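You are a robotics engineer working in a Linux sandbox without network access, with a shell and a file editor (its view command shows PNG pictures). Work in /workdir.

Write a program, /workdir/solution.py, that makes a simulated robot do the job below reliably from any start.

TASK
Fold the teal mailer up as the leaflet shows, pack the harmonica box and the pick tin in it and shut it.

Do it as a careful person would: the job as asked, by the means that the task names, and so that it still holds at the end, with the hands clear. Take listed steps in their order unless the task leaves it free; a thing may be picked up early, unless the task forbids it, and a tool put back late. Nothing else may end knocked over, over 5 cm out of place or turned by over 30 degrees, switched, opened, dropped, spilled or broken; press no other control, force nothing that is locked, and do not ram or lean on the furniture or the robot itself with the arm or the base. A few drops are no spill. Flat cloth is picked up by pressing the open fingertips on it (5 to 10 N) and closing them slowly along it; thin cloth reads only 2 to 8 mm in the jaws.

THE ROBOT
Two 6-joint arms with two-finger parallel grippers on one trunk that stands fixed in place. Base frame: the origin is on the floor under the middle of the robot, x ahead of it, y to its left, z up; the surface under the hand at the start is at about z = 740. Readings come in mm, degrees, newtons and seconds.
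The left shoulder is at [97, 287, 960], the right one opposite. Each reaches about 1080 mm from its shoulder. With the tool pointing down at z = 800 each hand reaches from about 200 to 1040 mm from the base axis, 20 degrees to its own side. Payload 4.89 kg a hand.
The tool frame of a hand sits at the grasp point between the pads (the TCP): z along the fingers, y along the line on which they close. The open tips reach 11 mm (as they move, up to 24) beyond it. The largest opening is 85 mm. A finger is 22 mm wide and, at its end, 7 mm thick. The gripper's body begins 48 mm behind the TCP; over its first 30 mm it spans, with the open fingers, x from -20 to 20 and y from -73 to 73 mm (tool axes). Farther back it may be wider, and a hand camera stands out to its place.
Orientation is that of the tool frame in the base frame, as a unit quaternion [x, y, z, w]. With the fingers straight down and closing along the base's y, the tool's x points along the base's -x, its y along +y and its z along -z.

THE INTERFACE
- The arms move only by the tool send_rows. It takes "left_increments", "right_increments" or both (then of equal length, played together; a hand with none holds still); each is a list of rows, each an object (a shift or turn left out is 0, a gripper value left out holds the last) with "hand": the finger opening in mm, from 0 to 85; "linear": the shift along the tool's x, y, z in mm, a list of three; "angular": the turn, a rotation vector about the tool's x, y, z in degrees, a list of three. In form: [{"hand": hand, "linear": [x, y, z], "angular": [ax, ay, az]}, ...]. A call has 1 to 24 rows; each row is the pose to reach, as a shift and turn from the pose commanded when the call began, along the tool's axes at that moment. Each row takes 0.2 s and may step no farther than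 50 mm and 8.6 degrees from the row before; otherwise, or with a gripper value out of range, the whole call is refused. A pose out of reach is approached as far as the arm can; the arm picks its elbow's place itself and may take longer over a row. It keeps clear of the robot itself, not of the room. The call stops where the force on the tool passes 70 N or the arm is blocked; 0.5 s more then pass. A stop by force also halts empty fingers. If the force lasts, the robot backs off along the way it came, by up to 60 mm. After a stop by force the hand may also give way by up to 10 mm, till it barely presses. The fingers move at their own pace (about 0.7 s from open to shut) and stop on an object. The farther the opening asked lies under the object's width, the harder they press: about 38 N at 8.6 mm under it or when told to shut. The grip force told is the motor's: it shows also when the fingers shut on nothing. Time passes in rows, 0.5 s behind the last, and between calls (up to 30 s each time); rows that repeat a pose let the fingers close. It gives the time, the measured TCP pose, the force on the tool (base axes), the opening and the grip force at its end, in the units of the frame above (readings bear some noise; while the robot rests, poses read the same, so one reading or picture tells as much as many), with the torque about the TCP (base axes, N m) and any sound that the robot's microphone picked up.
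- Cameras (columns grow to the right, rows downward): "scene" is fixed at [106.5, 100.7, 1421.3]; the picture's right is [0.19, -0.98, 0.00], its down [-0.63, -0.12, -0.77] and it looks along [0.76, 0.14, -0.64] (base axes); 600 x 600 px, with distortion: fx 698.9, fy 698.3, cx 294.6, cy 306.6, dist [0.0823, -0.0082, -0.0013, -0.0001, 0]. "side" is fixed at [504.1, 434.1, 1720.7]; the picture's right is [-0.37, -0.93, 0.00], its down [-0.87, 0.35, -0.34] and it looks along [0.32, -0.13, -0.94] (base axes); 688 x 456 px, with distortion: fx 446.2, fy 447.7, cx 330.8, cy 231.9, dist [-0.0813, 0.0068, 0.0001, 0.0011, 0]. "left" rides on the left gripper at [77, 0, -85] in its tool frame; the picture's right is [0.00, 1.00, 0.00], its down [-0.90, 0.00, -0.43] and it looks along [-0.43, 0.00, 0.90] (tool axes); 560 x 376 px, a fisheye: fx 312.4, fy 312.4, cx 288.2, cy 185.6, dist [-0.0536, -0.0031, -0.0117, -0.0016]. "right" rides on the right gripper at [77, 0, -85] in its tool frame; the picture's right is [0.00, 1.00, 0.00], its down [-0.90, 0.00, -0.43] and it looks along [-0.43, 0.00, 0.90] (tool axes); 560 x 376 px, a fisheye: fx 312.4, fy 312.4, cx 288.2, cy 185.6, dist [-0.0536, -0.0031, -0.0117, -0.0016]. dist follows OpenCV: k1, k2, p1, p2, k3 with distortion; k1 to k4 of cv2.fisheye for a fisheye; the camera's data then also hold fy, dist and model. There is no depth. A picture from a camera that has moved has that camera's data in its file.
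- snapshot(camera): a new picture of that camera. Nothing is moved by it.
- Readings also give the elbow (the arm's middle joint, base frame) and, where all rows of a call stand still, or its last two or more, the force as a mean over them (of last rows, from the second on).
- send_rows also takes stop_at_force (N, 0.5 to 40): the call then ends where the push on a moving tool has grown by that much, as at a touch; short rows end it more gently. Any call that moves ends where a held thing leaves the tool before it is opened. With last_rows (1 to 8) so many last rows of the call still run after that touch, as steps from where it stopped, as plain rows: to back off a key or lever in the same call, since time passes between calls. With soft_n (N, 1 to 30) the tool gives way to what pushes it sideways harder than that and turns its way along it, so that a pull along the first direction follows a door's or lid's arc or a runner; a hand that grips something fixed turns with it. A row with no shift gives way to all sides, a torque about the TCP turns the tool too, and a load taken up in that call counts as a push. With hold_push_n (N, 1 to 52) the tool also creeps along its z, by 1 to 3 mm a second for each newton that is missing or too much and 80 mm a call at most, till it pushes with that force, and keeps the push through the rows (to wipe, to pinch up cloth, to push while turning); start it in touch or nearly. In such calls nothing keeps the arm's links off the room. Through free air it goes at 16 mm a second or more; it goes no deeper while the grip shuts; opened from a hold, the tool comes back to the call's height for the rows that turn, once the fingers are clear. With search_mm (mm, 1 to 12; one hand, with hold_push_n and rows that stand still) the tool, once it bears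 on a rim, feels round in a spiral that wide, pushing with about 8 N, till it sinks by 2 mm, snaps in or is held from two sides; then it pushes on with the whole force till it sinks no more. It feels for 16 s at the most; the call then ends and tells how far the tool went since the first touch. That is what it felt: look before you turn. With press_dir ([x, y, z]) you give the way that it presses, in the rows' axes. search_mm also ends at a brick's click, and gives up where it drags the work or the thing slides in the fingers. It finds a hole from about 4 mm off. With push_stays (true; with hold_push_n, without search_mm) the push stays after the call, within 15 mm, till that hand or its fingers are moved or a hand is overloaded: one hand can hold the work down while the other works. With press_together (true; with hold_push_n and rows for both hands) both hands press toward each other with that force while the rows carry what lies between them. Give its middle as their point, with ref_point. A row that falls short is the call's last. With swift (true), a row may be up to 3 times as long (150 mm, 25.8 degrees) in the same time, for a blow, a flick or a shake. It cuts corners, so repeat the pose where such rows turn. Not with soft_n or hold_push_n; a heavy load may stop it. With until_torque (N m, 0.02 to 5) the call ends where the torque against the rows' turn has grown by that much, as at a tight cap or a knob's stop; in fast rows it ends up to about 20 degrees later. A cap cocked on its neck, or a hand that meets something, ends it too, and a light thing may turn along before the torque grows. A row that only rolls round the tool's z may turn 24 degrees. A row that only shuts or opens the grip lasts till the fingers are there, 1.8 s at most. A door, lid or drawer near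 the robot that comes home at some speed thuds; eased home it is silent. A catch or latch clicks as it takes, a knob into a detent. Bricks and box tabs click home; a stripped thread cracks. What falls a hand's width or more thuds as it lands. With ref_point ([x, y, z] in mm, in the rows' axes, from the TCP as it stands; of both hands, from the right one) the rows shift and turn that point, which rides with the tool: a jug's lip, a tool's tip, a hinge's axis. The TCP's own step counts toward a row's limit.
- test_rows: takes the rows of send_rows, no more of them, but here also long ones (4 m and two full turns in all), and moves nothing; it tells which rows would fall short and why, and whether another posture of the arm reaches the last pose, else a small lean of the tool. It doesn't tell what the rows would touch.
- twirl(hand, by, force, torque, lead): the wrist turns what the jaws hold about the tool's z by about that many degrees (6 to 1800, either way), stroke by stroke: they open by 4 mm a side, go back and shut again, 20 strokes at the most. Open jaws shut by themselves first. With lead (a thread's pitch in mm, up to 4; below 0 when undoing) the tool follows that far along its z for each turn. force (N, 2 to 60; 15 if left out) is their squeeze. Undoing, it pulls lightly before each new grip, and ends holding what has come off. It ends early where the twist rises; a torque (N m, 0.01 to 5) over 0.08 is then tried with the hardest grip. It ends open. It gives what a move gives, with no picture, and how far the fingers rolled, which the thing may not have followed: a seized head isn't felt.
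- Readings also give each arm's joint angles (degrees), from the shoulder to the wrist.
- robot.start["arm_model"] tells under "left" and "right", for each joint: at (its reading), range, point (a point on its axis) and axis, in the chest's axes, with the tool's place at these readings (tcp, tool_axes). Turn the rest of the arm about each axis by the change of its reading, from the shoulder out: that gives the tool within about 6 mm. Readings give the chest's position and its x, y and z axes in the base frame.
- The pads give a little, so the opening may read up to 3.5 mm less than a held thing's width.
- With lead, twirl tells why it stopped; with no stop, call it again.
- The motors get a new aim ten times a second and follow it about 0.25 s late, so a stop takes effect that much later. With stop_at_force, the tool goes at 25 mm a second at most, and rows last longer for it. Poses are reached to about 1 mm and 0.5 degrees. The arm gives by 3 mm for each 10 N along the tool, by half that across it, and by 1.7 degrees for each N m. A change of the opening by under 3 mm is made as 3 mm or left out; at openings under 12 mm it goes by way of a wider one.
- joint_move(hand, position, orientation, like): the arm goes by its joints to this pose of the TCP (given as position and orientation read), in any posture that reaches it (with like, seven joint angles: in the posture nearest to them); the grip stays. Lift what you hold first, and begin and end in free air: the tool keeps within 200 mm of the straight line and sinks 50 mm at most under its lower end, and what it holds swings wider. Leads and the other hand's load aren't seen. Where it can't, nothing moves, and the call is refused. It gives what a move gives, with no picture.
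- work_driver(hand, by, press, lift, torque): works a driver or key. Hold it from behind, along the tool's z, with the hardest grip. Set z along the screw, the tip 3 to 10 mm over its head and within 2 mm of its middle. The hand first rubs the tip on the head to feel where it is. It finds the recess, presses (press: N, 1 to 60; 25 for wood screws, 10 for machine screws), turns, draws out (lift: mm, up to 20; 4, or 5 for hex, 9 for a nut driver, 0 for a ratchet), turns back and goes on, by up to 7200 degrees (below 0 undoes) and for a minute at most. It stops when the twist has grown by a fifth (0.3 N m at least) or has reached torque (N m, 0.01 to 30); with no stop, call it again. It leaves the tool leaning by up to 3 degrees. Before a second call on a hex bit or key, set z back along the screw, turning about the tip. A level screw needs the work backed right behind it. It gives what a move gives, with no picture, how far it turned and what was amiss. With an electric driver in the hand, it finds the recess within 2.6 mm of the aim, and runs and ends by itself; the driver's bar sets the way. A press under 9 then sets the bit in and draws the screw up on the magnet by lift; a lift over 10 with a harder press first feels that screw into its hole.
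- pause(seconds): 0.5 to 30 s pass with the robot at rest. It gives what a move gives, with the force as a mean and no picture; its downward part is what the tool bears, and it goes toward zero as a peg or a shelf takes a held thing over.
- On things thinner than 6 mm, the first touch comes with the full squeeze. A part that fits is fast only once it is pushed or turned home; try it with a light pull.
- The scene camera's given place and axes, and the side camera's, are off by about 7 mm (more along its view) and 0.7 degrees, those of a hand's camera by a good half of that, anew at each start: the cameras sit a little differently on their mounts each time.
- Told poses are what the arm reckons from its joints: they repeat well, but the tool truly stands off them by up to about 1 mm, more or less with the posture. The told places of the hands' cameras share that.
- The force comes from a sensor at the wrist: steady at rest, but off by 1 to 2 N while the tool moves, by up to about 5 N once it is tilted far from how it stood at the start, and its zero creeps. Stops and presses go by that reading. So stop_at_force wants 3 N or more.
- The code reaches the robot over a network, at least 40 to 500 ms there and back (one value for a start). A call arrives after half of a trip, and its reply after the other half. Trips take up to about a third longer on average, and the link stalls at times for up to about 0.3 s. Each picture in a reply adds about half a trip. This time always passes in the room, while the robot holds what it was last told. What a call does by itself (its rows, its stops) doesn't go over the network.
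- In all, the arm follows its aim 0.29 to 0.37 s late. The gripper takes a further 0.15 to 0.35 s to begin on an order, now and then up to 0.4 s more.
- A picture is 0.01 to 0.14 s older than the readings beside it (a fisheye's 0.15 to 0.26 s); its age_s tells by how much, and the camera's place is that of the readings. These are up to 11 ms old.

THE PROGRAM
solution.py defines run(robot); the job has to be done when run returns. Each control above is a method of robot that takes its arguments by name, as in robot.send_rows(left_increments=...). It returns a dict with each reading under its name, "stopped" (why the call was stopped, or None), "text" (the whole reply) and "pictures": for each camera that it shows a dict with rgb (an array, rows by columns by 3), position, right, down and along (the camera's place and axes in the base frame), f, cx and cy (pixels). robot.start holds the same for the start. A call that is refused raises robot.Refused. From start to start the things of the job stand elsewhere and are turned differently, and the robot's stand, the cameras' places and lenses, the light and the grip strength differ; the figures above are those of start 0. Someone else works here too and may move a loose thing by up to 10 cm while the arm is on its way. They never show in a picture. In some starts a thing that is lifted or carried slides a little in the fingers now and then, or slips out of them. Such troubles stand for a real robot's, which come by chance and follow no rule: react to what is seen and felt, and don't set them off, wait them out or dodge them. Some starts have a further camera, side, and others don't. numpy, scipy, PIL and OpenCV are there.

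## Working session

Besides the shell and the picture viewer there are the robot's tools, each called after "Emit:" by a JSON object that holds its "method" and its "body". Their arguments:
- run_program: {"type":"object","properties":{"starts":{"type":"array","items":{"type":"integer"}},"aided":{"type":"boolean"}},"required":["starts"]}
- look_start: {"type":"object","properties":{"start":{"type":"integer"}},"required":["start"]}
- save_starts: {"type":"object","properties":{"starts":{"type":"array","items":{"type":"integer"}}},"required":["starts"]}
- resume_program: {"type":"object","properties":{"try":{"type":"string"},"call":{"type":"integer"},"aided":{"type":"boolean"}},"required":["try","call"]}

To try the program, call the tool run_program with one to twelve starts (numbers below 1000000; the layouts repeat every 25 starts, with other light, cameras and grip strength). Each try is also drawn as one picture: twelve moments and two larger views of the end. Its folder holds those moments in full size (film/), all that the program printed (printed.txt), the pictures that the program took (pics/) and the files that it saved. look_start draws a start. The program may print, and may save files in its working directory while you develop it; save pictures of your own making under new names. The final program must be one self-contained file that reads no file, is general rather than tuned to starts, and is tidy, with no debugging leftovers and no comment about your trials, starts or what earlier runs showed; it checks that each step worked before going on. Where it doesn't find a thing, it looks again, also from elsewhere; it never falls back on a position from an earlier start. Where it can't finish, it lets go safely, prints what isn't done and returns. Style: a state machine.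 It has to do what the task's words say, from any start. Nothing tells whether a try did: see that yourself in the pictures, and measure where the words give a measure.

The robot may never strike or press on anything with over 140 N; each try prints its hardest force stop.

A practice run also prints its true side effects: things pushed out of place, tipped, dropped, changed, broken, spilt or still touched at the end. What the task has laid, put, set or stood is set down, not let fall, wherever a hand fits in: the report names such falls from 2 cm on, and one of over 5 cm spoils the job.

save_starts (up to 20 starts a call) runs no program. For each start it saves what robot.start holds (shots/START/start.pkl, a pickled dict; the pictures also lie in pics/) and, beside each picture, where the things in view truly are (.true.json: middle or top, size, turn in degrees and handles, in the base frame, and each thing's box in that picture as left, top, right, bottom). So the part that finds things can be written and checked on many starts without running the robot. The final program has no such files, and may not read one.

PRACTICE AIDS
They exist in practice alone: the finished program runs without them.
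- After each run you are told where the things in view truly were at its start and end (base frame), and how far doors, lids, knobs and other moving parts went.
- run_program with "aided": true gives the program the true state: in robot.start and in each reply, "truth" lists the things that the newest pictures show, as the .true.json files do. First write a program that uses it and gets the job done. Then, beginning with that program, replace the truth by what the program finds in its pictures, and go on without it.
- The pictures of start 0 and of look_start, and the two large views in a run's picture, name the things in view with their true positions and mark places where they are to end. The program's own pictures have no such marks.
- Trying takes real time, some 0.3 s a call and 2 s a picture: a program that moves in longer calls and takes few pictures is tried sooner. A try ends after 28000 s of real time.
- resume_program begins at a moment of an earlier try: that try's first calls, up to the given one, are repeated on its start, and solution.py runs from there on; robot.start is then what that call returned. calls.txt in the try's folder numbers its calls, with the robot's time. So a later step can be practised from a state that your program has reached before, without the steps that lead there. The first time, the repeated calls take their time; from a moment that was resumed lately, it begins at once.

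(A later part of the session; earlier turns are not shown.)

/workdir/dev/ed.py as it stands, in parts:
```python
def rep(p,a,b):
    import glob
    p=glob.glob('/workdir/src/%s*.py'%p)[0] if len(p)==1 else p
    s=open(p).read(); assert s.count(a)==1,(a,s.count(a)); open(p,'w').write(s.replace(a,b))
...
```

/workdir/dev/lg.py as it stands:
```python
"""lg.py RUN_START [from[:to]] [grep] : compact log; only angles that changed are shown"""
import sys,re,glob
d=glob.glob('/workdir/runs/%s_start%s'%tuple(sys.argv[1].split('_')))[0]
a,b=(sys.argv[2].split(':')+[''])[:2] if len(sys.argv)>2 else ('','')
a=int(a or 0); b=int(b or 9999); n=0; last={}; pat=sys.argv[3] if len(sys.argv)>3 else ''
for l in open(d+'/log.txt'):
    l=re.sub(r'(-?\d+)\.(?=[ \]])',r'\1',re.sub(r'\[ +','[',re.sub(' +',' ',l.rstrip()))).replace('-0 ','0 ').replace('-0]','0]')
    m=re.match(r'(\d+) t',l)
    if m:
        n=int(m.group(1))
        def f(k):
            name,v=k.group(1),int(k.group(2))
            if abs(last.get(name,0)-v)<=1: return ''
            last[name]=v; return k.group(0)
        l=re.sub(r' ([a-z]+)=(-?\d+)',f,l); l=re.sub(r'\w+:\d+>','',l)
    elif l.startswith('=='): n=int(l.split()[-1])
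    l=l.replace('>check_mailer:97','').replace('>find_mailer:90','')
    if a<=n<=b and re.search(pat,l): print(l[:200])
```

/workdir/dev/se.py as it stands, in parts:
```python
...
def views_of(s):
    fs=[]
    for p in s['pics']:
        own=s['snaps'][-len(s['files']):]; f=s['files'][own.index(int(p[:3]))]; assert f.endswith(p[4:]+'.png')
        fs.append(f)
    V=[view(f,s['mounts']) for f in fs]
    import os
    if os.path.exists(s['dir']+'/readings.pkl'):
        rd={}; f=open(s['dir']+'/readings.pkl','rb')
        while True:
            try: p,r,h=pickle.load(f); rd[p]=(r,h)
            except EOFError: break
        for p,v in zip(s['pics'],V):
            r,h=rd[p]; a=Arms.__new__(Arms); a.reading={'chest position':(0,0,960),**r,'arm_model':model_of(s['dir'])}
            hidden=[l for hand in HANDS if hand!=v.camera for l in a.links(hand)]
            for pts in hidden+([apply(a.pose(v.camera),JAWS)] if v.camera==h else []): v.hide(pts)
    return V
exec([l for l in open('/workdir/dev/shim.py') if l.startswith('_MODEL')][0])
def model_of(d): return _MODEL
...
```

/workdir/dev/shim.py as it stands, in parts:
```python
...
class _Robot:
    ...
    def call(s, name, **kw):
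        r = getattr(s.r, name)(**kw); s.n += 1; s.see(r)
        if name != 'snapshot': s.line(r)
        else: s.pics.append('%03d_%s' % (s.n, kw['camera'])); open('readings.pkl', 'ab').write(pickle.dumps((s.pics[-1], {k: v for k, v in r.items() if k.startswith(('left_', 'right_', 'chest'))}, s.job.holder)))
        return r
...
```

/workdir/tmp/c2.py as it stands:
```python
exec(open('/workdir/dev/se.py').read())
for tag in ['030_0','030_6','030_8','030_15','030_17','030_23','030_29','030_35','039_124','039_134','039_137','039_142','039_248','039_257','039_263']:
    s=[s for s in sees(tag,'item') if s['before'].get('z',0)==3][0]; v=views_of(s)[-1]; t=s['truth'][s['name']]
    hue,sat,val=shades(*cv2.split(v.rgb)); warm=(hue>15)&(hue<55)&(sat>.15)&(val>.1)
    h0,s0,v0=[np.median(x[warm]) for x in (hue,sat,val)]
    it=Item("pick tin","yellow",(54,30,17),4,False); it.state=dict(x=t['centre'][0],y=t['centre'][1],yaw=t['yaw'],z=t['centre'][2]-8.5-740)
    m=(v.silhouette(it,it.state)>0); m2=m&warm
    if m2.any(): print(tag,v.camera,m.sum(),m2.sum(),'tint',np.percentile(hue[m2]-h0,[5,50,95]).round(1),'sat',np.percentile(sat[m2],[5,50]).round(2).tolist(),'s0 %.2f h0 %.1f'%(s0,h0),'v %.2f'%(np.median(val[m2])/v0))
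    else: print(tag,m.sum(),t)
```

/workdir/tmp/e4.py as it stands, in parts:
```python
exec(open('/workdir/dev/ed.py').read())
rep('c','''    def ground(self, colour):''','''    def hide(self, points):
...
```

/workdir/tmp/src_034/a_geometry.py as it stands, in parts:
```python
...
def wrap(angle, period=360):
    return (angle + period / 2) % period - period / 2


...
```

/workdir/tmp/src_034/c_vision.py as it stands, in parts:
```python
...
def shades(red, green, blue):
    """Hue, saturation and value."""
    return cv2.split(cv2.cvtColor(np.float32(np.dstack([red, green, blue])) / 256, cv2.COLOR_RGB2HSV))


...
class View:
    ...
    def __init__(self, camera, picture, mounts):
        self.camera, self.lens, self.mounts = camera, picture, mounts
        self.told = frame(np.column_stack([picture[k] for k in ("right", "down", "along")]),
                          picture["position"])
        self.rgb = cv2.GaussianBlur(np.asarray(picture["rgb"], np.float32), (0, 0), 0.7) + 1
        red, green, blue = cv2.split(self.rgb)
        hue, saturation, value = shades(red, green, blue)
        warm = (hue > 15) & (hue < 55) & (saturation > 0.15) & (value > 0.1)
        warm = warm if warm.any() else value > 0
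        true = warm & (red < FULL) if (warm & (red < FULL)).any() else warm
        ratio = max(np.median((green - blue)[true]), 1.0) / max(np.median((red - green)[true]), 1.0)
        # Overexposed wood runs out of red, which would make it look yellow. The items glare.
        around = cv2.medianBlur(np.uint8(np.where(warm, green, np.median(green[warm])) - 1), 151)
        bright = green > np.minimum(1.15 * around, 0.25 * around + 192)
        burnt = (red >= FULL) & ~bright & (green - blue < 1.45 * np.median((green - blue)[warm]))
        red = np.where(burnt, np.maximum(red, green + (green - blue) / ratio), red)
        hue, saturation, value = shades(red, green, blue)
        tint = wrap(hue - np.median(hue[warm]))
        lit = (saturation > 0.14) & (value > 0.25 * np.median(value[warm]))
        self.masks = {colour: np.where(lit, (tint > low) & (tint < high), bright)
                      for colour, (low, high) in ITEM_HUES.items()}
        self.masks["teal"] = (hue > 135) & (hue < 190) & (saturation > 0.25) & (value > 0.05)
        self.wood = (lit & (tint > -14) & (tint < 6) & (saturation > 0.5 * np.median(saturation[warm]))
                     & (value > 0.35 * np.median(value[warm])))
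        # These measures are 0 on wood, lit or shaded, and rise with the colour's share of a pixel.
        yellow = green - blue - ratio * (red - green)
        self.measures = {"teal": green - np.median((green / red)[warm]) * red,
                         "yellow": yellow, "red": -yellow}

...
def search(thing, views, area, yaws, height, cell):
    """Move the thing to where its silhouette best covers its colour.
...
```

```bash
cd /workdir; python3 - <<'E'
s=open('dev/se.py').read()
s=s.replace("            r,h=rd[p]; a=","            r,h=rd[p]\n            if not r: continue\n            a=")
open('dev/se.py','w').write(s)
s=open('dev/shim.py').read()
s=s.replace("{k: v for k, v in r.items() if k.startswith(('left_', 'right_', 'chest'))}","{k: v for k, v in s.job.arms.reading.items() if k.startswith(('left_', 'right_', 'chest', 'arm_model'))}")
open('dev/shim.py','w').write(s)
s=open('dev/se.py').read()
s=s.replace("{'chest position':(0,0,960),**r,'arm_model':model_of(s['dir'])}","{'arm_model':_MODEL,**r}")
open('dev/se.py','w').write(s)
E
python3 tmp/c2.py | tail -7; head -c 1500 runs/039_start137/calls.txt; cat runs/039_start137/pics/*010*json 2>/dev/null | head -c 600; ls runs/039_start137/pics | head -20
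```

```text
039_124 right 1463 1463 tint [ 7.8  9.  11. ] sat [0.74, 0.77] s0 0.42 h0 35.9 v 0.66
039_134 right 1472 1472 tint [4.5 7.  9.2] sat [0.76, 0.79] s0 0.42 h0 37.7 v 0.72
039_137 right 1547 1547 tint [5.2 7.  8.6] sat [0.68, 0.74] s0 0.28 h0 42.1 v 0.66
039_142 right 1438 1438 tint [4.6 6.9 9.1] sat [0.75, 0.79] s0 0.44 h0 37.5 v 0.70
039_248 right 1540 1540 tint [6.1 7.6 9.2] sat [0.75, 0.79] s0 0.43 h0 36.9 v 0.72
039_257 right 1480 1480 tint [ 7.2  9.  10.6] sat [0.75, 0.8] s0 0.43 h0 33.8 v 0.74
039_263 right 1512 1512 tint [ 8.4 10.1 11.6] sat [0.71, 0.74] s0 0.36 h0 39.2 v 0.78
1 0.1 s snapshot
2 0.3 s snapshot
3 0.4 s snapshot
4 3.8 s send_rows
5 3.9 s snapshot
6 4.0 s snapshot
7 8.3 s send_rows
8 8.3 s snapshot
9 8.4 s snapshot
10 9.3 s snapshot
11 9.5 s snapshot
12 12.4 s send_rows
13 12.5 s snapshot
14 14.2 s send_rows
15 17.1 s send_rows
16 18.6 s send_rows
17 19.4 s send_rows
18 20.7 s send_rows
19 21.7 s send_rows
20 23.9 s send_rows
21 24.0 s snapshot
22 24.1 s snapshot
23 26.7 s send_rows
24 26.8 s snapshot
25 28.6 s send_rows
26 31.4 s send_rows
27 33.6 s send_rows
28 36.2 s send_rows
29 37.5 s send_rows
30 39.1 s send_rows
31 39.1 s snapshot
32 43.3 s send_rows
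33 43.4 s snapshot
34 43.5 s snapshot
35 43.6 s snapshot
36 47.5 s send_rows
37 52.3 s send_rows
38 55.4 s send_rows
39 55.4 s snapshot
40 55.6 s snapshot
41 55.7 s snapshot
42 59.6 s send_rows
43 63.0 s send_rows
44 66.1 s send_rows
45 66.1 s snapshot
46 66.3 s snapshot
47 66.4 s snapshot
48 70.3 s send_rows
49 73.7 s send_rows
50 76.8 s send_rows
51 76.8 s snapshot
52 77.0 s snapshot
53 77.1 s snapshot
54 82.0 s send_rows
55 82.0 s snapshot
56 82.2 s snapshot
57 82.3 s snapshot
58 84.5 s send_rows
59 86.0 s send_rows
60 87.4 s send_rows
61 92.8 s send_rows
62 95.1 s send_rows
63 98.1 s send_rows
64 98.2 s snapshot
65 98.3 s snapshot
66 98.5 s snapshot
67 104.2 s send_rows
68 104.3 s snapshot
69 104.5 s snapshot
70 104.6 s snapshot
71 109.0 s send_rows
72 113.8 s send_rows
73 119.5 s send_rows
74 120.5 s send_rows
75 120.6 s snapshot
76 120.7 s snapshot
77 120.9 s snapshot
78 123.{"position": [540.3, -44.9, 1128.4], "right": [-1.0, -0.0007, -0.0017], "down": [-0.0017, 0.7926, 0.6096], "along": [0.0009, 0.6096, -0.7926], "f": 312.4, "cx": 288.2, "cy": 185.6, "fy": 312.4, "dist": [-0.0536, -0.0031, -0.0117, -0.0016], "model": "fisheye", "age_s": 0.223}000_left.json
000_left.png
000_right.json
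000_right.png
000_scene.json
000_scene.png
000_side.json
000_side.png
001_scene.json
001_scene.png
002_left.json
002_left.png
003_right.json
003_right.png
005_left.json
005_left.png
006_right.json
006_right.png
009_left.json
009_left.png
```

```bash
cd /workdir; cat dev/ed.py; python3 tmp/it.py > tmp/it_before.txt; python3 - <<'E'
exec(open('/workdir/dev/ed.py').read())
rep('c',"""        tint = wrap(hue - np.median(hue[warm]))
""","""        # Shade makes a colour stronger and redder.
        tint = wrap(hue - np.median(hue[warm]) + 15 * np.maximum(saturation - usual - 0.1, 0))
""")
rep('c',"""        hue, saturation, value = shades(red, green, blue)
        # Shade""","""        hue, saturation, value = shades(red, green, blue)
        usual = np.median(saturation[warm])
        # Shade""")
rep('c',"""(saturation > 0.5 * np.median(saturation[warm]))""","""(saturation > 0.5 * usual)""")
E
python3 tmp/it.py > tmp/it_after.txt; cat tmp/it_before.txt | cut -c1-250; echo; cat tmp/it_after.txt | cut -c1-250
```

```text
def rep(p,a,b):
    import glob
    p=glob.glob('/workdir/src/%s*.py'%p)[0] if len(p)==1 else p
    s=open(p).read(); assert s.count(a)==1,(a,s.count(a)); open(p,'w').write(s.replace(a,b))
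def between(p,a,b,new):
    import glob
    p=glob.glob('/workdir/src/%s*.py'%p)[0] if len(p)==1 else p
    s=open(p).read(); assert s.count(a)==1,(a,s.count(a)); i=s.index(a); j=s.index(b,i+1); open(p,'w').write(s[:i]+new+s[j:])
('pick tin', 'find_item', 'right') 86 / 135 agree [0.8, 0.84, 0.97] maxerr [6.6 4.8] yaw 3.9
    missed [('025_13', '191'), ('030_0', '151'), ('030_15', '154'), ('030_17', '199'), ('030_23', '157'), ('030_29', '158'), ('030_35', '159'), ('030_6', '164'), ('030_8', '166'), ('033_124', '010'), ('033_124', '040'), ('039_124', '010'), ('039_124'
    off []
('pick tin', 'find_item', 'scene') 64 / 135 agree [0.8, 0.85, 0.88] maxerr [634.4 282.4] yaw 51.4
    off [('030_23', '160', [-634.0, -282.0], 51, np.float64(0.84))]
('pick tin', 'approach', 'right') 82 / 82 agree [0.81, 0.9, 0.99] maxerr [3.2 3.7] yaw 2.9
    missed []
    off [('031_116', '013', [-3.0, 0.0], 0, np.float64(0.99)), ('039_137', '234', [-1.0, 4.0], 2, np.float64(0.84))]
('pick tin', 'pack', 'right') 9 / 9 agree [0.9, 0.9, 0.92] maxerr [1.4 2.7] yaw 4.2
    missed []
    off []
('harmonica box', 'find_item', 'left') 17 / 26 agree [0.87, 0.9, 0.97] maxerr [2.1 4.2] yaw 5.0
    missed [('025_13', '209'), ('025_13', '219'), ('030_17', '214'), ('030_29', '173'), ('030_35', '174'), ('030_6', '179'), ('039_257', '218'), ('039_263', '283'), ('039_263', '312')]
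    off []
('harmonica box', 'find_item', 'scene') 26 / 26 agree [0.82, 0.89, 0.98] maxerr [315.7 154.6] yaw 36.0
    off [('025_13', '209', [316.0, -15.0], -36, np.float64(0.88)), ('030_23', '175', [-132.0, -155.0], 17, np.float64(0.89))]
('harmonica box', 'approach', 'left') 25 / 25 agree [0.97, 0.98, 0.99] maxerr [2.7 3.4] yaw 0.6
    missed []
    off [('039_124', '269', [-0.0, -3.0], 0, np.float64(0.99)), ('039_124', '277', [-0.0, -3.0], 0, np.float64(1.0))]
('harmonica box', 'pack', 'left') 9 / 9 agree [0.95, 0.97, 0.97] maxerr [2.9 1.3] yaw 1.2
    missed []
    off []
('pick tin', 'park_tin', 'right') 29 / 29 agree [0.9, 0.95, 0.99] maxerr [3. 2.] yaw 1.6
    missed []
    off [('031_116', '020', [3.0, -0.0], 1, np.float64(0.99))]
('pick tin', 'check_packed', 'right') 7 / 16 agree [0.83, 0.83, 0.85] maxerr [3.3 3.5] yaw 4.9
    missed [('039_134', '215'), ('039_137', '222'), ('039_137', '252'), ('039_137', '282'), ('039_137', '324'), ('039_142', '246'), ('039_142', '276'), ('039_142', '306'), ('039_142', '365')]
    off [('039_124', '265', [-3.0, 0.0], 2, np.float64(0.91)), ('039_248', '227', [-2.0, -4.0], 5, np.float64(0.83))]
('harmonica box', 'check_packed', 'left') 3 / 4 agree [0.98, 0.98, 0.98] maxerr [1.5 0.9] yaw 0.3
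    missed [('039_263', '307')]
    off []

('pick tin', 'find_item', 'right') 115 / 135 agree [0.82, 0.85, 0.96] maxerr [7.  4.7] yaw 5.3
    missed [('025_13', '191'), ('030_0', '151'), ('030_15', '154'), ('030_17', '199'), ('030_23', '157'), ('030_29', '158'), ('030_35', '159'), ('030_6', '164'), ('030_8', '166'), ('033_124', '010'), ('033_124', '040'), ('039_124', '010'), ('039_124'
    off [('039_137', '257', [-0.0, -0.0], 5, np.float64(0.91))]
('pick tin', 'find_item', 'scene') 84 / 135 agree [0.8, 0.81, 0.86] maxerr [634.4 282.4] yaw 89.1
    off [('030_0', '151', [-10.0, 13.0], 89, np.float64(0.97)), ('030_17', '021', [-1.0, -2.0], 6, np.float64(0.87)), ('030_23', '160', [-634.0, -282.0], 51, np.float64(0.84))]
('pick tin', 'approach', 'right') 82 / 82 agree [0.92, 0.96, 0.99] maxerr [3.2 3.6] yaw 2.8
    missed []
    off [('031_116', '013', [-3.0, 0.0], 0, np.float64(0.99)), ('039_137', '234', [-1.0, 4.0], 2, np.float64(0.96))]
('pick tin', 'pack', 'right') 9 / 9 agree [0.89, 0.9, 0.92] maxerr [1.4 2.7] yaw 4.2
    missed []
    off []
('harmonica box', 'find_item', 'left') 17 / 26 agree [0.87, 0.9, 0.97] maxerr [2.1 4.2] yaw 5.0
    missed [('025_13', '209'), ('025_13', '219'), ('030_17', '214'), ('030_29', '173'), ('030_35', '174'), ('030_6', '179'), ('039_257', '218'), ('039_263', '283'), ('039_263', '312')]
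    off [('030_8', '181', [0.0, -0.0], 5, np.float64(0.9))]
('harmonica box', 'find_item', 'scene') 26 / 26 agree [0.82, 0.89, 0.98] maxerr [315.7 154.6] yaw 36.0
    off [('025_13', '209', [316.0, -15.0], -36, np.float64(0.88)), ('030_23', '175', [-132.0, -155.0], 17, np.float64(0.89))]
('harmonica box', 'approach', 'left') 25 / 25 agree [0.97, 0.98, 0.99] maxerr [2.7 3.4] yaw 0.6
    missed []
    off [('039_124', '269', [-0.0, -3.0], 0, np.float64(0.99)), ('039_124', '277', [-0.0, -3.0], 0, np.float64(1.0))]
('harmonica box', 'pack', 'left') 9 / 9 agree [0.95, 0.96, 0.97] maxerr [2.9 1.4] yaw 1.2
    missed []
    off []
('pick tin', 'park_tin', 'right') 29 / 29 agree [0.9, 0.95, 0.99] maxerr [3. 2.] yaw 1.6
    missed []
    off [('031_116', '020', [3.0, -0.0], 1, np.float64(0.99))]
('pick tin', 'check_packed', 'right') 16 / 16 agree [0.88, 0.89, 0.93] maxerr [3.3 2.9] yaw 6.0
    missed []
    off [('039_124', '265', [-3.0, 0.0], 2, np.float64(0.91)), ('039_137', '222', [-0.0, -0.0], 5, np.float64(0.92)), ('039_137', '252', [-1.0, -2.0], 6, np.float64(0.91))]
('harmonica box', 'check_packed', 'left') 3 / 4 agree [0.98, 0.98, 0.98] maxerr [1.5 0.7] yaw 0.3
    missed [('039_263', '307')]
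    off []
```

```bash
cd /workdir; python3 dev/lg.py 039_127 0:999 "==|SETBACK"; python3 dev/lg.py 039_127 132:200 | cut -c1-170
```

```text
== survey side 1 call 0
== park_tin side 1 call 9
== lay_at_edge side 1 call 20
== crease_back side 1 call 36
== fold_ears side 1 call 49
== raise_side side 1 call 60
== roll_side side 1 call 66
== raise_back side 1 call 78
== press_tab side 1 call 88
== change_hands side 1 call 94
== fold_ears side -1 call 106
== raise_side side -1 call 113
== roll_side side -1 call 119
!! SETBACK the inner wall has sprung out
== review_side side -1 call 134
== raise_side side -1 call 138
== roll_side side -1 call 142
!! SETBACK the inner wall has sprung out
== review_side side -1 call 157
== raise_side side -1 call 161
== roll_side side -1 call 165
!! SETBACK the inner wall has sprung out
== review_side side -1 call 180
== raise_side side -1 call 184
== roll_side side -1 call 188
!! SETBACK the inner wall has sprung out
133 t230 let_go:210 box[-2 1 2] y0 t0 L[1 0 0] R[0 1 1] w40.5/2.9
134 t232 let_go:217 box[-2 1 2] y0 t0 L[0 1 0] R[0 0 1] w40.5/2.9 lbe=86
== review_side side -1 call 134
135 t236 review_side:479 box[-2 1 2] y0 t0 L[1 1 2] R[0 0 0] w0.0/2.9 lt=34
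 see review_side:480>check_mailer:119 True 0.99 err[-1 0.8] y0.5 moved 1.1 lo=53/90 lo=53/90 lt=57/34 li=41/69 0.4s
== raise_side side -1 call 138
139 t242 raise_side:397 box[-2 1 2] y0 t0 L[-1 1 1] R[1 0 0] w0.0/2.9 lbe=90
 see raise_side:409>check_mailer:119 True 0.97 err[-1.2 -0.6] y1.1 moved 0.9 lo=90/90 0.3s
== roll_side side -1 call 142
143 t247 roll_side:420 box[2 2 5] y-1 t2 L[-17 2 -4] R[19 -2 5] w0.0/3.2 lfe=114 lbe=114 lt=54 li=65
144 t249 roll_side:424 box[-5 1 8] y0 t4 L[2 1 1] R[0 1 6] w0.0/2.9 lo=52 lt=34
145 t251 roll_side:426 box[-5 1 8] y0 t4 L[2 1 1] R[0 1 6] w34.0/2.9
146 t254 roll_side:427 box[-2 1 3] y0 t1 L[-2 0 2] R[3 1 2] w34.4/2.9 lfe=89 lbe=89 lo=89 lt=56 li=96
147 t255 roll_side:428 box[-2 1 4] y0 t2 L[-4 1 -2] R[4 1 3] w16.7/2.9 lt=59 li=111
148 t257 roll_side:429 box[-3 0 5] y0 t2 L[-3 0 -4] R[4 0 4] w10.1/2.9 lt=62 li=117
149 t259 roll_side:430 box[-3 1 5] y0 t2 L[-3 0 -4] R[3 1 4] w9.7/2.9
150 t260 roll_side:433 box[-1 1 3] y0 t1 L[-3 -1 3] R[2 1 1] w9.1/2.9
151 t262 roll_side:434 box[-3 0 4] y0 t1 L[1 1 1] R[-1 -1 2] w20.3/2.9 li=108
152 t265 roll_side:435 box[-3 1 4] y0 t1 L[0 0 0] R[0 1 3] w20.3/2.9 li=69
 see roll_side:437>check_mailer:119 True 0.98 err[-1.6 0 ] y0.8 moved 1.7 lo=56/90 lt=55/63 li=39/69 0.3s
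!! SETBACK the inner wall has sprung out
156 t268 let_go:210 box[-3 1 4] y0 t1 L[0 0 0] R[0 1 3] w40.5/2.9
157 t269 let_go:217 box[-3 1 4] y0 t1 L[0 0 0] R[0 1 4] w40.5/2.9 lbe=86
== review_side side -1 call 157
158 t273 review_side:479 box[-3 1 4] y0 t1 L[2 1 2] R[0 1 3] w0.0/2.9 lt=34
 see review_side:480>check_mailer:119 True 0.98 err[-1.8 0.2] y0.8 moved 1.4 lo=58/90 lo=58/90 lt=52/34 li=37/69 0.3s
== raise_side side -1 call 161
162 t279 raise_side:397 box[-3 1 4] y0 t2 L[0 1 1] R[1 1 3] w0.0/2.9 lbe=89
 see raise_side:409>check_mailer:119 True 0.96 err[-2.5 -0.8] y1.9 moved 1.6 lo=88/90 0.3s
== roll_side side -1 call 165
166 t284 roll_side:420 box[3 2 6] y-1 t3 L[-18 2 -4] R[20 -1 6] w0.0/3.2 lfe=112 lbe=112 lo=91 lt=67 li=54
167 t286 roll_side:424 box[-3 1 6] y0 t3 L[2 1 2] R[2 0 7] w0.0/2.9 lo=52 lt=36
168 t288 roll_side:426 box[-3 1 6] y0 t3 L[2 2 1] R[2 0 6] w34.0/2.9
169 t291 roll_side:427 box[-2 0 4] y0 t2 L[-2 1 2] R[2 0 4] w34.4/2.9 lfe=89 lbe=89 lo=88 lt=57 li=96
170 t293 roll_side:428 box[-3 1 5] y0 t2 L[-2 0 0] R[2 1 4] w18.4/2.9 lt=59 li=110
171 t295 roll_side:429 box[-3 1 5] y0 t2 L[-2 0 -2] R[3 0 5] w10.4/2.9 lo=90 lt=62 li=116
172 t296 roll_side:430 box[-2 0 5] y0 t2 L[-3 1 -4] R[3 0 4] w9.7/2.9
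173 t297 roll_side:433 box[-1 1 3] y0 t1 L[-2 -1 3] R[0 2 2] w9.1/2.9 lt=64
174 t299 roll_side:434 box[-3 0 4] y0 t2 L[0 0 1] R[-1 -1 2] w20.3/2.9 li=108
175 t302 roll_side:435 box[-2 0 4] y0 t1 L[0 0 0] R[1 1 2] w20.3/2.9 li=69
 see roll_side:437>check_mailer:119 True 0.98 err[-1.1 -1.2] y0.9 moved 1.4 lo=56/90 lt=57/64 li=41/69 0.2s
!! SETBACK the inner wall has sprung out
179 t305 let_go:210 box[-2 0 4] y0 t2 L[0 1 0] R[0 1 2] w40.5/2.9
180 t306 let_go:217 box[-2 0 4] y0 t1 L[0 1 0] R[0 1 2] w40.5/2.9 lbe=86
== review_side side -1 call 180
181 t310 review_side:479 box[-2 0 4] y0 t2 L[2 1 2] R[0 0 2] w0.0/2.9 lt=36
 see review_side:480>check_mailer:119 True 0.98 err[-1.4 -0.3] y0.6 moved 0.6 lo=58/90 lo=58/90 lt=53/36 li=38/69 0.2s
== raise_side side -1 call 184
185 t316 raise_side:397 box[-2 1 4] y0 t2 L[-1 1 2] R[1 0 2] w0.0/2.9 lbe=89
 see raise_side:409>check_mailer:119 True 0.96 err[-2.2 -0.4] y1.7 moved 1.4 lo=88/89 0.3s
== roll_side side -1 call 188
189 t321 roll_side:420 box[3 2 6] y-2 t3 L[-18 2 -4] R[20 -2 5] w0.0/3.2 lfe=112 lbe=112 lt=69 li=54
190 t323 roll_side:424 box[-2 1 6] y0 t3 L[2 1 2] R[4 0 6] w0.0/2.9 lo=52 lt=37
191 t325 roll_side:426 box[-3 1 7] y0 t3 L[2 1 1] R[3 0 6] w34.0/2.9
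192 t328 roll_side:427 box[-2 0 4] y0 t2 L[-1 0 2] R[2 0 3] w34.0/2.9 lfe=89 lbe=89 lo=88 lt=57 li=96
193 t330 roll_side:428 box[-3 0 5] y0 t3 L[-1 1 0] R[2 0 4] w18.1/2.9 lt=60 li=109
194 t331 roll_side:429 box[-2 1 6] y0 t3 L[-2 0 -3] R[3 1 4] w10.4/2.9 lo=90 lt=64 li=115
195 t333 roll_side:430 box[-3 1 6] y0 t3 L[-1 0 -5] R[2 1 4] w10.1/2.9
196 t334 roll_side:433 box[-1 0 3] y0 t1 L[-2 1 2] R[0 1 1] w9.7/2.9
197 t336 roll_side:434 box[-3 0 4] y0 t2 L[0 0 1] R[-1 -1 2] w19.6/2.9 li=107
198 t338 roll_side:435 box[-2 0 4] y0 t2 L[0 0 0] R[1 1 2] w19.6/2.9 li=69
 see roll_side:437>check_mailer:119 True 0.98 err[-1 -1.8] y0.4 moved 2.0 lo=57/90 lt=57/65 li=41/69 0.2s
!! SETBACK the inner wall has sprung out
```

```bash
cd /workdir; python3 dev/lg.py 039_127 60:78 | cut -c1-150;  python3 dev/lg.py 039_127 106:132 | cut -c1-150; for t in 257 137; do echo "### $t"; python3 dev/lg.py 039_$t 0:999 "roll_side|press_tab" | tail -19| cut -c1-150; done
```

```text
== raise_side side 1 call 60
61 t111 raise_side:403 box[-2 1 1] y0 t0 L[1 2 4] R[0 1 0] w2.9/0.0 f=48 b=40
62 t115 raise_side:405 box[-2 1 1] y0 t0 L[1 0 6] R[1 2 1] w2.9/0.0 f=60 b=37 rfe=87 rbe=86 ro=86 rt=7 ri=6
63 t117 raise_side:407 box[-3 1 1] y0 t0 L[0 0 6] R[1 1 0] w3.2/0.0 f=89 rfe=89
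 see raise_side:409>check_mailer:119 True 0.97 err[-0.3 -1.5] y-0.2 moved 3.1 ro=92/86 0.2s
== roll_side side 1 call 66
67 t122 roll_side:420 box[-4 0 1] y0 t0 L[-2 0 6] R[1 0 0] w2.9/0.0 rt=71
68 t123 roll_side:426 box[-3 1 1] y0 t0 L[-2 0 6] R[0 0 1] w2.9/45.6 rbe=89 ro=90 rt=75 ri=4
69 t125 roll_side:427 box[-3 1 1] y0 t0 L[0 1 6] R[-1 0 2] w2.9/46.0 rt=98 ri=52
70 t128 roll_side:428 box[0 0 1] y0 t0 L[5 1 7] R[-4 -2 0] w3.2/21.3 rt=94 ri=68
71 t129 roll_side:429 box[0 0 2] y0 t0 L[3 1 7] R[-1 0 -4] w3.2/10.1 rt=70 ri=109
72 t130 roll_side:430 box[-1 0 1] y0 t0 L[2 1 7] R[0 0 0] w3.2/9.7 rt=80 ri=101
73 t132 roll_side:433 box[-1 0 1] y0 t0 L[2 2 6] R[3 -3 14] w3.2/9.7 click
74 t134 roll_side:434 box[-1 0 1] y0 t0 L[2 1 7] R[0 0 0] w3.2/19.6 ri=99
75 t136 roll_side:435 box[-1 0 2] y0 t0 L[2 0 8] R[0 0 0] w2.9/19.6
 see roll_side:437>check_mailer:119 True 0.99 err[-0.2 -1.4] y-0.2 moved 1.7 ro=89/90 rt=84/80 ri=96/99 0.3s
== raise_back side 1 call 78
== fold_ears side -1 call 106
107 t186 fold_ears:378 box[-2 0 2] y0 t0 L[1 2 1] R[1 0 0] w0.0/2.9
108 t191 fold_ears:382 box[-2 1 2] y0 t0 L[2 2 2] R[1 0 0] w0.0/2.9 lfe=89
109 t197 fold_ears:382 box[-3 0 2] y0 t0 L[2 2 2] R[0 1 0] w0.0/2.9 lbe=86
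110 t199 fold_ears:382 box[-2 0 2] y0 t0 L[2 1 1] R[0 1 0] w0.0/2.9
 see fold_ears:385>check_mailer:119 True 0.99 err[-0.5 0.3] y0.4 moved 1.5 lfe=87/89 lbe=87/86 0.2s
== raise_side side -1 call 113
114 t201 raise_side:403 box[-3 0 2] y0 t0 L[2 2 1] R[1 0 1] w0.0/2.9
115 t205 raise_side:405 box[-2 1 2] y0 t0 L[0 1 2] R[1 0 1] w0.0/2.9 lbe=89 lo=88 lt=6 li=4
116 t206 raise_side:407 box[-2 1 2] y0 t0 L[0 1 2] R[1 0 0] w0.0/2.9
 see raise_side:409>check_mailer:119 True 0.96 err[-1.3 0.1] y1.0 moved 1.2 lo=88/89 0.3s
== roll_side side -1 call 119
120 t211 roll_side:420 box[-3 0 2] y0 t0 L[0 0 0] R[1 0 0] w0.0/2.9 lo=80 lt=71 li=25
121 t213 roll_side:426 box[-2 1 2] y0 t0 L[0 0 0] R[1 0 0] w46.0/2.9
122 t215 roll_side:427 box[-3 1 2] y0 t0 L[15 4 37] R[-2 1 -3] w56.8/2.9 lo=84 li=125
123 t217 roll_side:428 box[-2 1 2] y0 t0 L[-1 1 0] R[2 0 0] w18.4/2.9 lo=90 lt=59 li=111 stopped in row 3 (left hand): the held thing left the tool;
124 t219 roll_side:428 box[-2 1 2] y0 t0 L[-1 0 -1] R[2 1 0] w18.4/2.9 li=108
125 t220 roll_side:429 box[-2 1 3] y0 t0 L[-2 0 -3] R[3 1 3] w9.1/2.9 lt=62 li=117
126 t222 roll_side:430 box[-2 0 3] y0 t0 L[-3 0 -3] R[3 0 2] w9.1/2.9
127 t223 roll_side:433 box[-1 1 2] y0 t0 L[-3 -2 7] R[4 1 0] w9.1/2.9
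128 t225 roll_side:434 box[-2 1 2] y0 t0 L[0 0 1] R[0 1 0] w20.3/2.9 li=108
129 t228 roll_side:435 box[-2 1 2] y0 t0 L[1 0 0] R[0 0 1] w20.3/2.9 b=89 li=69
 see roll_side:437>check_mailer:119 True 0.99 err[-0.9 0.9] y0.3 moved 1.2 lo=53/90 lt=57/62 li=41/69 0.3s
!! SETBACK the inner wall has sprung out
### 257
114 t186 press_tab:462 box[-1 0 2] y0 t0 L[-3 0 4] R[1 0 -1] w2.7/0.0 rt=91 ri=89
115 t188 press_tab:466 box[0 -1 2] y0 t0 L[-1 -1 6] R[1 0 0] w2.7/0.0
 see press_tab:467>check_mailer:119 True 1.00 err[-1.4 -2.6] y-0.9 moved 2.3 ro=89/90 rt=84/91 ri=96/89 0.2s
== roll_side side -1 call 143
144 t232 roll_side:420 box[-2 0 2] y0 t0 L[0 0 1] R[2 0 -3] w0.0/2.7 lo=90 lt=69
145 t234 roll_side:426 box[-2 0 2] y0 t0 L[0 0 1] R[1 0 -3] w46.5/2.7 lt=76
146 t236 roll_side:427 box[-2 0 2] y0 t0 L[2 1 2] R[0 0 -3] w46.5/2.7 lt=98 li=49
147 t238 roll_side:428 box[-1 1 2] y0 t1 L[-3 2 0] R[5 -2 -2] w13.5/2.7 lt=70 li=104
148 t239 roll_side:429 box[-2 0 4] y0 t1 L[-2 1 -3] R[4 -1 -1] w9.6/2.7 lt=74 li=106
149 t240 roll_side:430 box[-2 0 3] y0 t1 L[-3 1 -2] R[4 -1 -1] w9.6/2.7 lt=76 li=104
150 t241 roll_side:433 box[-1 1 2] y0 t0 L[-1 1 6] R[4 0 -3] w9.6/2.7
151 t243 roll_side:434 box[-2 0 2] y0 t0 L[1 1 1] R[1 0 -3] w20.4/2.7 lt=78 li=101
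152 t246 roll_side:435 box[-2 0 2] y0 t0 L[1 0 0] R[1 0 -3] w20.4/2.7
 see roll_side:437>check_mailer:119 True 0.99 err[0.4 0.1] y1.2 moved 2.1 lo=90/90 lt=83/79 li=96/100 0.2s
== press_tab side -1 call 155
156 t249 press_tab:459 box[-2 0 2] y0 t0 L[1 1 1] R[1 0 -3] w0.0/2.7 lt=80
157 t253 press_tab:462 box[-2 0 2] y0 t0 L[1 0 0] R[1 -1 -3] w0.0/2.7 lt=89 li=90 click
158 t255 press_tab:466 box[-2 0 2] y0 t0 L[1 0 0] R[0 -1 -3] w0.0/2.7
 see press_tab:467>check_mailer:119 True 0.99 err[0 0.8] y0.8 moved 1.7 lo=89/90 lt=84/89 li=96/90 0.3s
### 137
126 t193 press_tab:466 box[1 0 2] y0 t0 L[-1 2 4] R[0 0 0] w2.8/0.0
 see press_tab:467>check_mailer:119 True 1.00 err[-2.9 -3.3] y-1.5 moved 5.0 ro=88/90 rt=84/88 ri=96/92 0.3s
== roll_side side -1 call 154
155 t236 roll_side:420 box[3 0 2] y0 t0 L[0 0 1] R[2 0 0] w0.0/2.8 lo=89 lt=70
156 t238 roll_side:426 box[3 0 2] y0 t0 L[0 -1 1] R[1 0 2] w46.0/2.8 lfe=90 lt=77
157 t240 roll_side:427 box[3 0 2] y0 t0 L[1 0 2] R[-1 1 -1] w46.4/2.8 lt=98 li=55
158 t241 roll_side:428 box[0 0 2] y0 t0 L[8 -1 2] R[-7 1 -1] w20.8/3.2 lt=90 li=74
159 t243 roll_side:429 box[1 0 2] y0 t0 L[2 -1 0] R[-1 0 -1] w9.6/2.8 lt=76 li=104 stopped in row 2 (left hand): the held thing left the tool;
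160 t244 roll_side:429 box[1 0 3] y0 t0 L[5 -1 0] R[-4 1 -1] w10.0/2.8
161 t246 roll_side:430 box[1 0 2] y0 t0 L[6 -1 1] R[-5 1 -2] w9.6/2.8 lt=78
162 t246 roll_side:433 box[1 0 2] y0 t0 L[5 -5 16] R[-6 1 -3] w9.6/2.8 li=102
163 t248 roll_side:434 box[3 0 2] y0 t0 L[0 -1 1] R[0 1 -1] w20.4/2.8 lt=80 li=100
164 t251 roll_side:435 box[3 0 2] y0 t0 L[1 0 0] R[0 0 -1] w20.4/2.8
 see roll_side:437>check_mailer:119 True 0.99 err[2.3 -2.5] y-0.2 moved 3.1 lo=90/90 lt=84/80 li=96/100 0.3s
== press_tab side -1 call 167
168 t254 press_tab:459 box[3 0 2] y0 t0 L[0 0 0] R[0 0 -1] w0.0/2.8
169 t257 press_tab:462 box[3 0 2] y0 t0 L[1 0 0] R[0 0 -1] w0.0/2.8 lt=95 li=84 click
170 t259 press_tab:466 box[3 0 2] y0 t0 L[1 0 0] R[0 1 -1] w0.0/2.8 b=89
 see press_tab:467>check_mailer:119 True 0.99 err[1.1 0.6] y0.3 moved 2.2 lo=89/90 lt=84/95 li=96/84 0.2s
```

```bash
cd /workdir; for t in 127 134 257 142 263 124; do echo "### $t"; python3 dev/lg.py 039_$t 0:999 "raise_back|SETBACK|hold_at" | grep -v "^==" | head -17| cut -c1-150 | sed -n '3,17p'; done
```

```text
### 127
79 t141 hold_at:195 box[-17 -41 1] y-33 t0 L[3 0 7] R[0 0 0] w2.9/19.6
 see hold_at:198>check_mailer:119 True 0.98 err[-0.9 -0.6] y0.1 moved 1.1 b=37/37 0.3s
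83 t146 raise_back:447 box[-2 -1 2] y0 t0 L[0 2 6] R[0 2 1] w2.9/0.0
84 t152 raise_back:448 box[-2 -1 2] y0 t0 L[0 1 6] R[-1 2 0] w2.9/0.0 b=87 l=6
85 t153 raise_back:448 box[-2 -1 2] y0 t0 L[2 1 7] R[0 2 0] w2.9/0.0
 see raise_back:451>check_mailer:119 True 0.98 err[0 0.2] y0.2 moved 2.3 b=87/87 l=6/6 t=1/0 0.3s
96 t170 hold_at:195 box[38 44 2] y35 t0 L[-2 0 8] R[0 0 0] w2.9/0.0
 see hold_at:198>check_mailer:119 True 0.99 err[-1 -0.9] y-0.0 moved 2.0 b=87/87 0.4s
!! SETBACK the inner wall has sprung out
!! SETBACK the inner wall has sprung out
!! SETBACK the inner wall has sprung out
!! SETBACK the inner wall has sprung out
### 134
85 t162 hold_at:195 box[-15 -41 2] y-33 t0 L[-1 0 2] R[0 -1 -1] w2.9/20.0
 see hold_at:198>check_mailer:119 True 0.99 err[1.6 0.2] y0.3 moved 2.1 b=37/37 0.3s
89 t167 raise_back:447 box[0 0 2] y0 t0 L[-2 0 1] R[4 -1 1] w2.9/0.0
90 t173 raise_back:448 box[0 0 1] y0 t0 L[-1 -1 1] R[3 -1 1] w2.9/0.0 b=87 l=7
91 t175 raise_back:448 box[0 0 2] y0 t0 L[0 -1 3] R[2 -1 1] w2.9/0.0
 see raise_back:451>check_mailer:119 True 0.98 err[1.2 0.9] y0.0 moved 1.9 b=87/87 l=7/7 t=-0/0 0.3s
!! SETBACK the mailer is not as expected
 see hold_at:183>find_mailer:112 True 0.99 err[1.5 -1.8] y-0.3 moved 2.7 b=88/87 f=87/90 ro=90/90 ro=90/90 rt=84/94 ri=96/85 0.6s
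108 t204 hold_at:185 box[1 -2 1] y0 t0 L[-1 0 -2] R[0 0 0] w35.9/85.3
110 t209 hold_at:195 box[-6 41 2] y33 t0 L[-1 0 -1] R[0 0 0] w2.9/85.3
 see hold_at:198>check_mailer:119 True 0.99 err[1.7 -1.8] y0.2 moved 1.0 b=87/87 0.2s
125 t232 hold_at:195 box[45 -24 2] y2 t0 L[-1 1 -1] R[1 -1 0] w2.9/0.0
 see hold_at:198>check_mailer:119 True 0.99 err[1.9 -2.2] y-0.1 moved 2.6 b=87/87 0.2s
!! SETBACK the pick tin is not in the mailer
!! SETBACK the pick tin is not found
### 257
85 t143 hold_at:195 box[-16 -40 2] y-32 t0 L[0 -1 4] R[0 -1 -1] w2.7/20.4 rt=80 ri=99
 see hold_at:198>check_mailer:119 True 1.00 err[-0.8 0.5] y-0.6 moved 1.2 b=37/37 0.3s
89 t148 raise_back:447 box[-2 1 2] y0 t0 L[0 1 4] R[3 0 -7] w2.7/0.0
90 t154 raise_back:448 box[-1 0 2] y0 t0 L[0 0 5] R[3 0 -7] w3.3/0.0 b=77 l=8
91 t155 raise_back:448 box[-1 0 2] y0 t0 L[0 -1 5] R[3 0 -7] w3.3/0.0 b=46
 see raise_back:451>check_mailer:119 True 0.99 err[-0.2 0.2] y-0.4 moved 1.0 b=47/46 l=6/8 t=3/0 0.3s
!! SETBACK the back wall does not stay up
96 t161 hold_at:195 box[-10 42 1] y33 t0 L[-2 -1 6] R[4 0 -7] w2.7/0.0 b=44 click
 see hold_at:198>check_mailer:119 True 0.98 err[0.9 -0.8] y0.0 moved 1.9 b=43/44 0.2s
104 t169 hold_at:195 box[-16 -42 2] y-33 t0 L[1 0 6] R[2 -1 -5] w2.7/0.0
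 see hold_at:198>check_mailer:119 True 1.00 err[-0.5 -0.2] y-0.3 moved 0.3 b=44/44 0.3s
108 t173 raise_back:447 box[0 -1 2] y0 t0 L[1 2 4] R[3 0 -6] w2.7/0.0
109 t177 raise_back:448 box[0 -1 2] y0 t0 L[-1 0 2] R[4 0 -7] w2.7/0.0 b=87
 see raise_back:451>check_mailer:119 True 1.00 err[1.1 -1.1] y-0.9 moved 1.7 b=88/87 l=8/9 t=2/1 0.4s
120 t193 hold_at:195 box[39 45 1] y35 t0 L[-3 -1 6] R[1 0 -2] w3.3/0.0
### 142
87 t161 hold_at:195 box[-10 -42 2] y-33 t0 L[0 -1 5] R[-1 0 0] w3.1/20.4 rt=79 ri=100
 see hold_at:198>check_mailer:119 True 1.00 err[2.4 0.2] y-0.2 moved 0.2 b=37/38 0.2s
91 t167 raise_back:447 box[2 0 2] y0 t0 L[1 0 4] R[0 0 1] w3.1/0.0
92 t172 raise_back:448 box[4 0 2] y0 t0 L[0 -1 2] R[-1 0 0] w3.1/0.0 b=78 l=8
93 t174 raise_back:448 box[4 0 2] y0 t0 L[1 -1 4] R[-1 0 1] w3.1/0.0
 see raise_back:451>check_mailer:119 True 1.00 err[2.9 0 ] y-0.1 moved 0.9 b=79/78 l=5/8 t=2/0 0.2s
!! SETBACK the back wall does not stay up
98 t180 hold_at:195 box[-8 45 2] y33 t0 L[0 -1 4] R[0 -1 0] w3.1/0.0 b=44
 see hold_at:198>check_mailer:119 True 0.99 err[2.4 -0.5] y0.4 moved 0.9 b=46/44 0.3s
106 t189 hold_at:195 box[-12 -43 2] y-33 t0 L[0 -1 4] R[-1 0 0] w2.9/0.0 b=42
 see hold_at:198>check_mailer:119 True 1.00 err[2.7 0.5] y-0.3 moved 0.5 b=43/42 0.4s
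110 t193 raise_back:447 box[3 1 2] y0 t0 L[1 0 4] R[-1 0 0] w2.9/0.0 l=6
111 t198 raise_back:448 box[4 0 2] y0 t0 L[1 -2 4] R[-1 0 0] w3.1/0.0 b=46
 see raise_back:451>check_mailer:119 True 0.99 err[3.5 0.4] y0.1 moved 0.4 b=46/46 l=8/6 t=1/1 0.3s
!! SETBACK the back wall does not stay up
### 263
103 t212 hold_at:195 box[-14 -41 2] y-33 t0 L[0 0 7] R[-1 1 0] w2.8/20.3 rt=79 ri=101
 see hold_at:198>check_mailer:119 True 0.99 err[2.3 -0.2] y-0.1 moved 1.0 b=38/38 0.3s
107 t218 raise_back:447 box[1 1 2] y0 t0 L[0 1 7] R[-1 -1 0] w3.1/0.0
108 t224 raise_back:448 box[2 1 2] y0 t0 L[-1 0 7] R[-1 -1 0] w3.1/0.0 b=78 l=4
109 t225 raise_back:448 box[2 1 2] y0 t0 L[-1 0 7] R[-1 -1 0] w3.1/0.0
 see raise_back:451>check_mailer:119 True 0.99 err[2 -0.4] y-0.3 moved 2.1 b=78/77 l=3/4 t=2/0 0.4s
!! SETBACK the back wall does not stay up
114 t233 hold_at:195 box[-10 44 2] y33 t0 L[-2 -2 7] R[-1 -1 0] w3.1/0.0 b=41
 see hold_at:198>check_mailer:119 True 0.99 err[1.6 -2.4] y-0.3 moved 3.5 b=42/41 0.3s
122 t244 hold_at:195 box[-14 -41 2] y-33 t0 L[0 0 7] R[-1 -1 1] w2.8/0.0
 see hold_at:198>check_mailer:119 True 0.99 err[1.7 -0.2] y-0.5 moved 1.7 b=41/40 0.2s
126 t249 raise_back:447 box[1 1 2] y0 t0 L[-1 0 7] R[-1 -1 0] w2.8/0.0
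127 t254 raise_back:448 box[1 1 2] y0 t0 L[-1 -1 7] R[-1 -1 1] w3.1/0.0 b=77 l=8
128 t256 raise_back:448 box[1 1 2] y0 t0 L[0 0 7] R[-2 -1 1] w3.1/0.0 b=45
 see raise_back:451>check_mailer:119 True 0.99 err[1.3 -0.6] y-0.4 moved 2.0 b=45/45 l=8/8 t=3/1 0.4s
### 124
!! SETBACK a move ended early (stopped in row 6 (right hand): the force on the tool passed its limit at 80 N (the readings are from after the stop); t
 see hold_at:183>find_mailer:112 True 0.98 err[2.9 1.4] y0.4 moved 17.8 f=0/-999 b=37/37 f=52/52 ro=50/50 ro=50/50 rt=55/52 ri=14/17 0.7s
78 t156 hold_at:185 box[3 1 2] y0 t0 L[-2 -1 -2] R[1 0 0] w36.0/85.2
80 t162 hold_at:195 box[12 -16 1] y9 t0 L[-3 -1 3] R[0 0 0] w3.2/85.2 f=90
 see hold_at:198>check_mailer:119 True 0.99 err[2.2 -0.4] y-0.1 moved 0.5 b=38/38 0.2s
105 t204 hold_at:195 box[-8 -43 2] y-33 t0 L[-2 -1 2] R[0 0 0] w2.8/19.6 rt=80 ri=99
 see hold_at:198>check_mailer:119 True 0.99 err[1.2 2.4] y-0.2 moved 2.8 b=36/37 0.3s
109 t210 raise_back:447 box[4 1 2] y0 t0 L[-1 -1 3] R[0 1 -2] w2.8/0.0
110 t216 raise_back:448 box[4 0 2] y0 t0 L[-1 -3 3] R[-1 1 -2] w3.2/0.0 b=46
111 t217 raise_back:448 box[4 0 2] y0 t0 L[-1 -2 2] R[0 1 -2] w3.2/0.0
 see raise_back:451>check_mailer:119 True 1.00 err[2.3 -0.1] y-0.6 moved 2.2 b=48/46 l=7/0 t=4/0 0.3s
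!! SETBACK the back wall does not stay up
116 t224 hold_at:195 box[-6 45 2] y33 t0 L[-1 -3 3] R[0 1 -2] w2.8/0.0 click
 see hold_at:198>check_mailer:119 True 1.00 err[3.5 -1.5] y-1.0 moved 1.2 b=46/45 0.3s
124 t234 hold_at:195 box[-11 -44 2] y-33 t0 L[-1 -2 3] R[0 0 -1] w2.8/0.0
```

```bash
cd /workdir; cat > tmp/rb.py <<'E'
import re,glob
for d in sorted(glob.glob('/workdir/runs/03*_start*')):
    try: L=open(d+'/log.txt').read().split('\n')
    except: continue
    st={}; clicked=None; out=[]; prev=None; state=''
    for l in L:
        if l.startswith('=='):
            if 'side -1' in l: break
            state=l.split()[1]
        m=re.match(r'(\d+) t',l)
        if m:
            st.update({k:int(v) for k,v in re.findall(r' ([a-z]+)=(-?\d+)',l)})
            if 'click' in l and not clicked: clicked=state[:6]
        if l.strip().startswith('see') and re.search(r' b=\d+/\d+ l=',l): out.append('b=%d top=%d/%d x=%s clk=%s'%(st['b'],st['rt'],st['ri'],re.search(r'err\[ *(\S+)',l).group(1),clicked))
    print(d.split('/')[-1],' | '.join(out))
E
python3 tmp/rb.py
```

```text
030_start0 b=87 top=82/98 x=1.7 clk=press_
030_start15 b=87 top=82/98 x=-0.9 clk=press_
030_start17 b=87 top=81/98 x=0.4 clk=press_
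030_start23 b=87 top=82/98 x=0.5 clk=press_
030_start29 b=87 top=82/97 x=3.7 clk=press_
030_start35 b=77 top=83/96 x=-1.1 clk=press_ | b=88 top=83/96 x=-1.3 clk=press_
030_start6 b=87 top=82/98 x=1.3 clk=press_
030_start8 b=87 top=82/97 x=1. clk=press_
031_start101 b=87 top=81/98 x=1.8 clk=roll_s
031_start103 b=87 top=82/98 x=2.2 clk=press_
031_start105 b=87 top=82/98 x=0.6 clk=press_
031_start107 b=87 top=82/97 x=-0.2 clk=press_
031_start109 b=77 top=84/95 x=3.6 clk=press_ | b=88 top=83/96 x=7.4 clk=press_
031_start111 b=87 top=82/98 x=0.4 clk=press_
031_start112 b=77 top=83/96 x=0.9 clk=press_ | b=88 top=83/96 x=2.9 clk=press_
031_start114 b=87 top=82/97 x=0.9 clk=press_
031_start116 b=87 top=82/97 x=-0.5 clk=press_
031_start118 b=87 top=83/97 x=1.2 clk=press_
031_start119 b=87 top=82/97 x=-0.4 clk=press_
031_start120 b=87 top=82/98 x=0.1 clk=press_
032_start111 
033_start122 b=48 top=94/85 x=1. clk=press_ | b=48 top=94/85 x=1.1 clk=press_ | b=48 top=94/85 x=1. clk=press_ | b=48 top=94/85 x=1. clk=press_
033_start124 
033_start127 b=49 top=91/88 x=0.2 clk=roll_s | b=49 top=91/88 x=0.4 clk=roll_s | b=49 top=91/88 x=0.4 clk=roll_s | b=49 top=91/88 x=0.2 clk=roll_s
033_start133 b=49 top=91/88 x=0.4 clk=press_ | b=49 top=91/88 x=0.5 clk=press_ | b=49 top=91/88 x=0.6 clk=press_ | b=49 top=91/88 x=0.5 clk=press_
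033_start134 
033_start137 b=48 top=95/85 x=1.6 clk=press_ | b=48 top=95/85 x=1.7 clk=press_ | b=48 top=95/85 x=1.7 clk=press_ | b=48 top=95/85 x=1.7 clk=press_
033_start141 b=48 top=94/85 x=1.6 clk=press_ | b=48 top=94/85 x=1.9 clk=press_ | b=48 top=94/85 x=1.8 clk=press_ | b=48 top=94/85 x=1.9 clk=press_
033_start142 b=48 top=94/85 x=2.5 clk=press_ | b=48 top=94/85 x=2.7 clk=press_ | b=48 top=94/85 x=2.9 clk=press_ | b=48 top=94/85 x=2.9 clk=press_
039_start124 b=46 top=80/99 x=2.3 clk=None | b=87 top=80/99 x=5.5 clk=review
039_start127 b=87 top=80/99 x=-0. clk=roll_s
039_start134 b=87 top=81/99 x=1.2 clk=roll_s
039_start137 b=47 top=79/100 x=1.9 clk=None | b=87 top=80/99 x=2.3 clk=raise_
039_start142 b=78 top=79/100 x=2.9 clk=None | b=46 top=80/99 x=3.5 clk=None | b=87 top=80/99 x=3.2 clk=review
039_start248 b=78 top=79/100 x=0.1 clk=None | b=87 top=80/99 x=0.3 clk=review
039_start257 b=46 top=80/99 x=-0.2 clk=None | b=87 top=80/99 x=1.1 clk=review
039_start263 b=77 top=79/101 x=2. clk=None | b=45 top=80/100 x=1.3 clk=None | b=46 top=80/99 x=1.8 clk=None | b=87 top=80/99 x=4.4 clk=review
```

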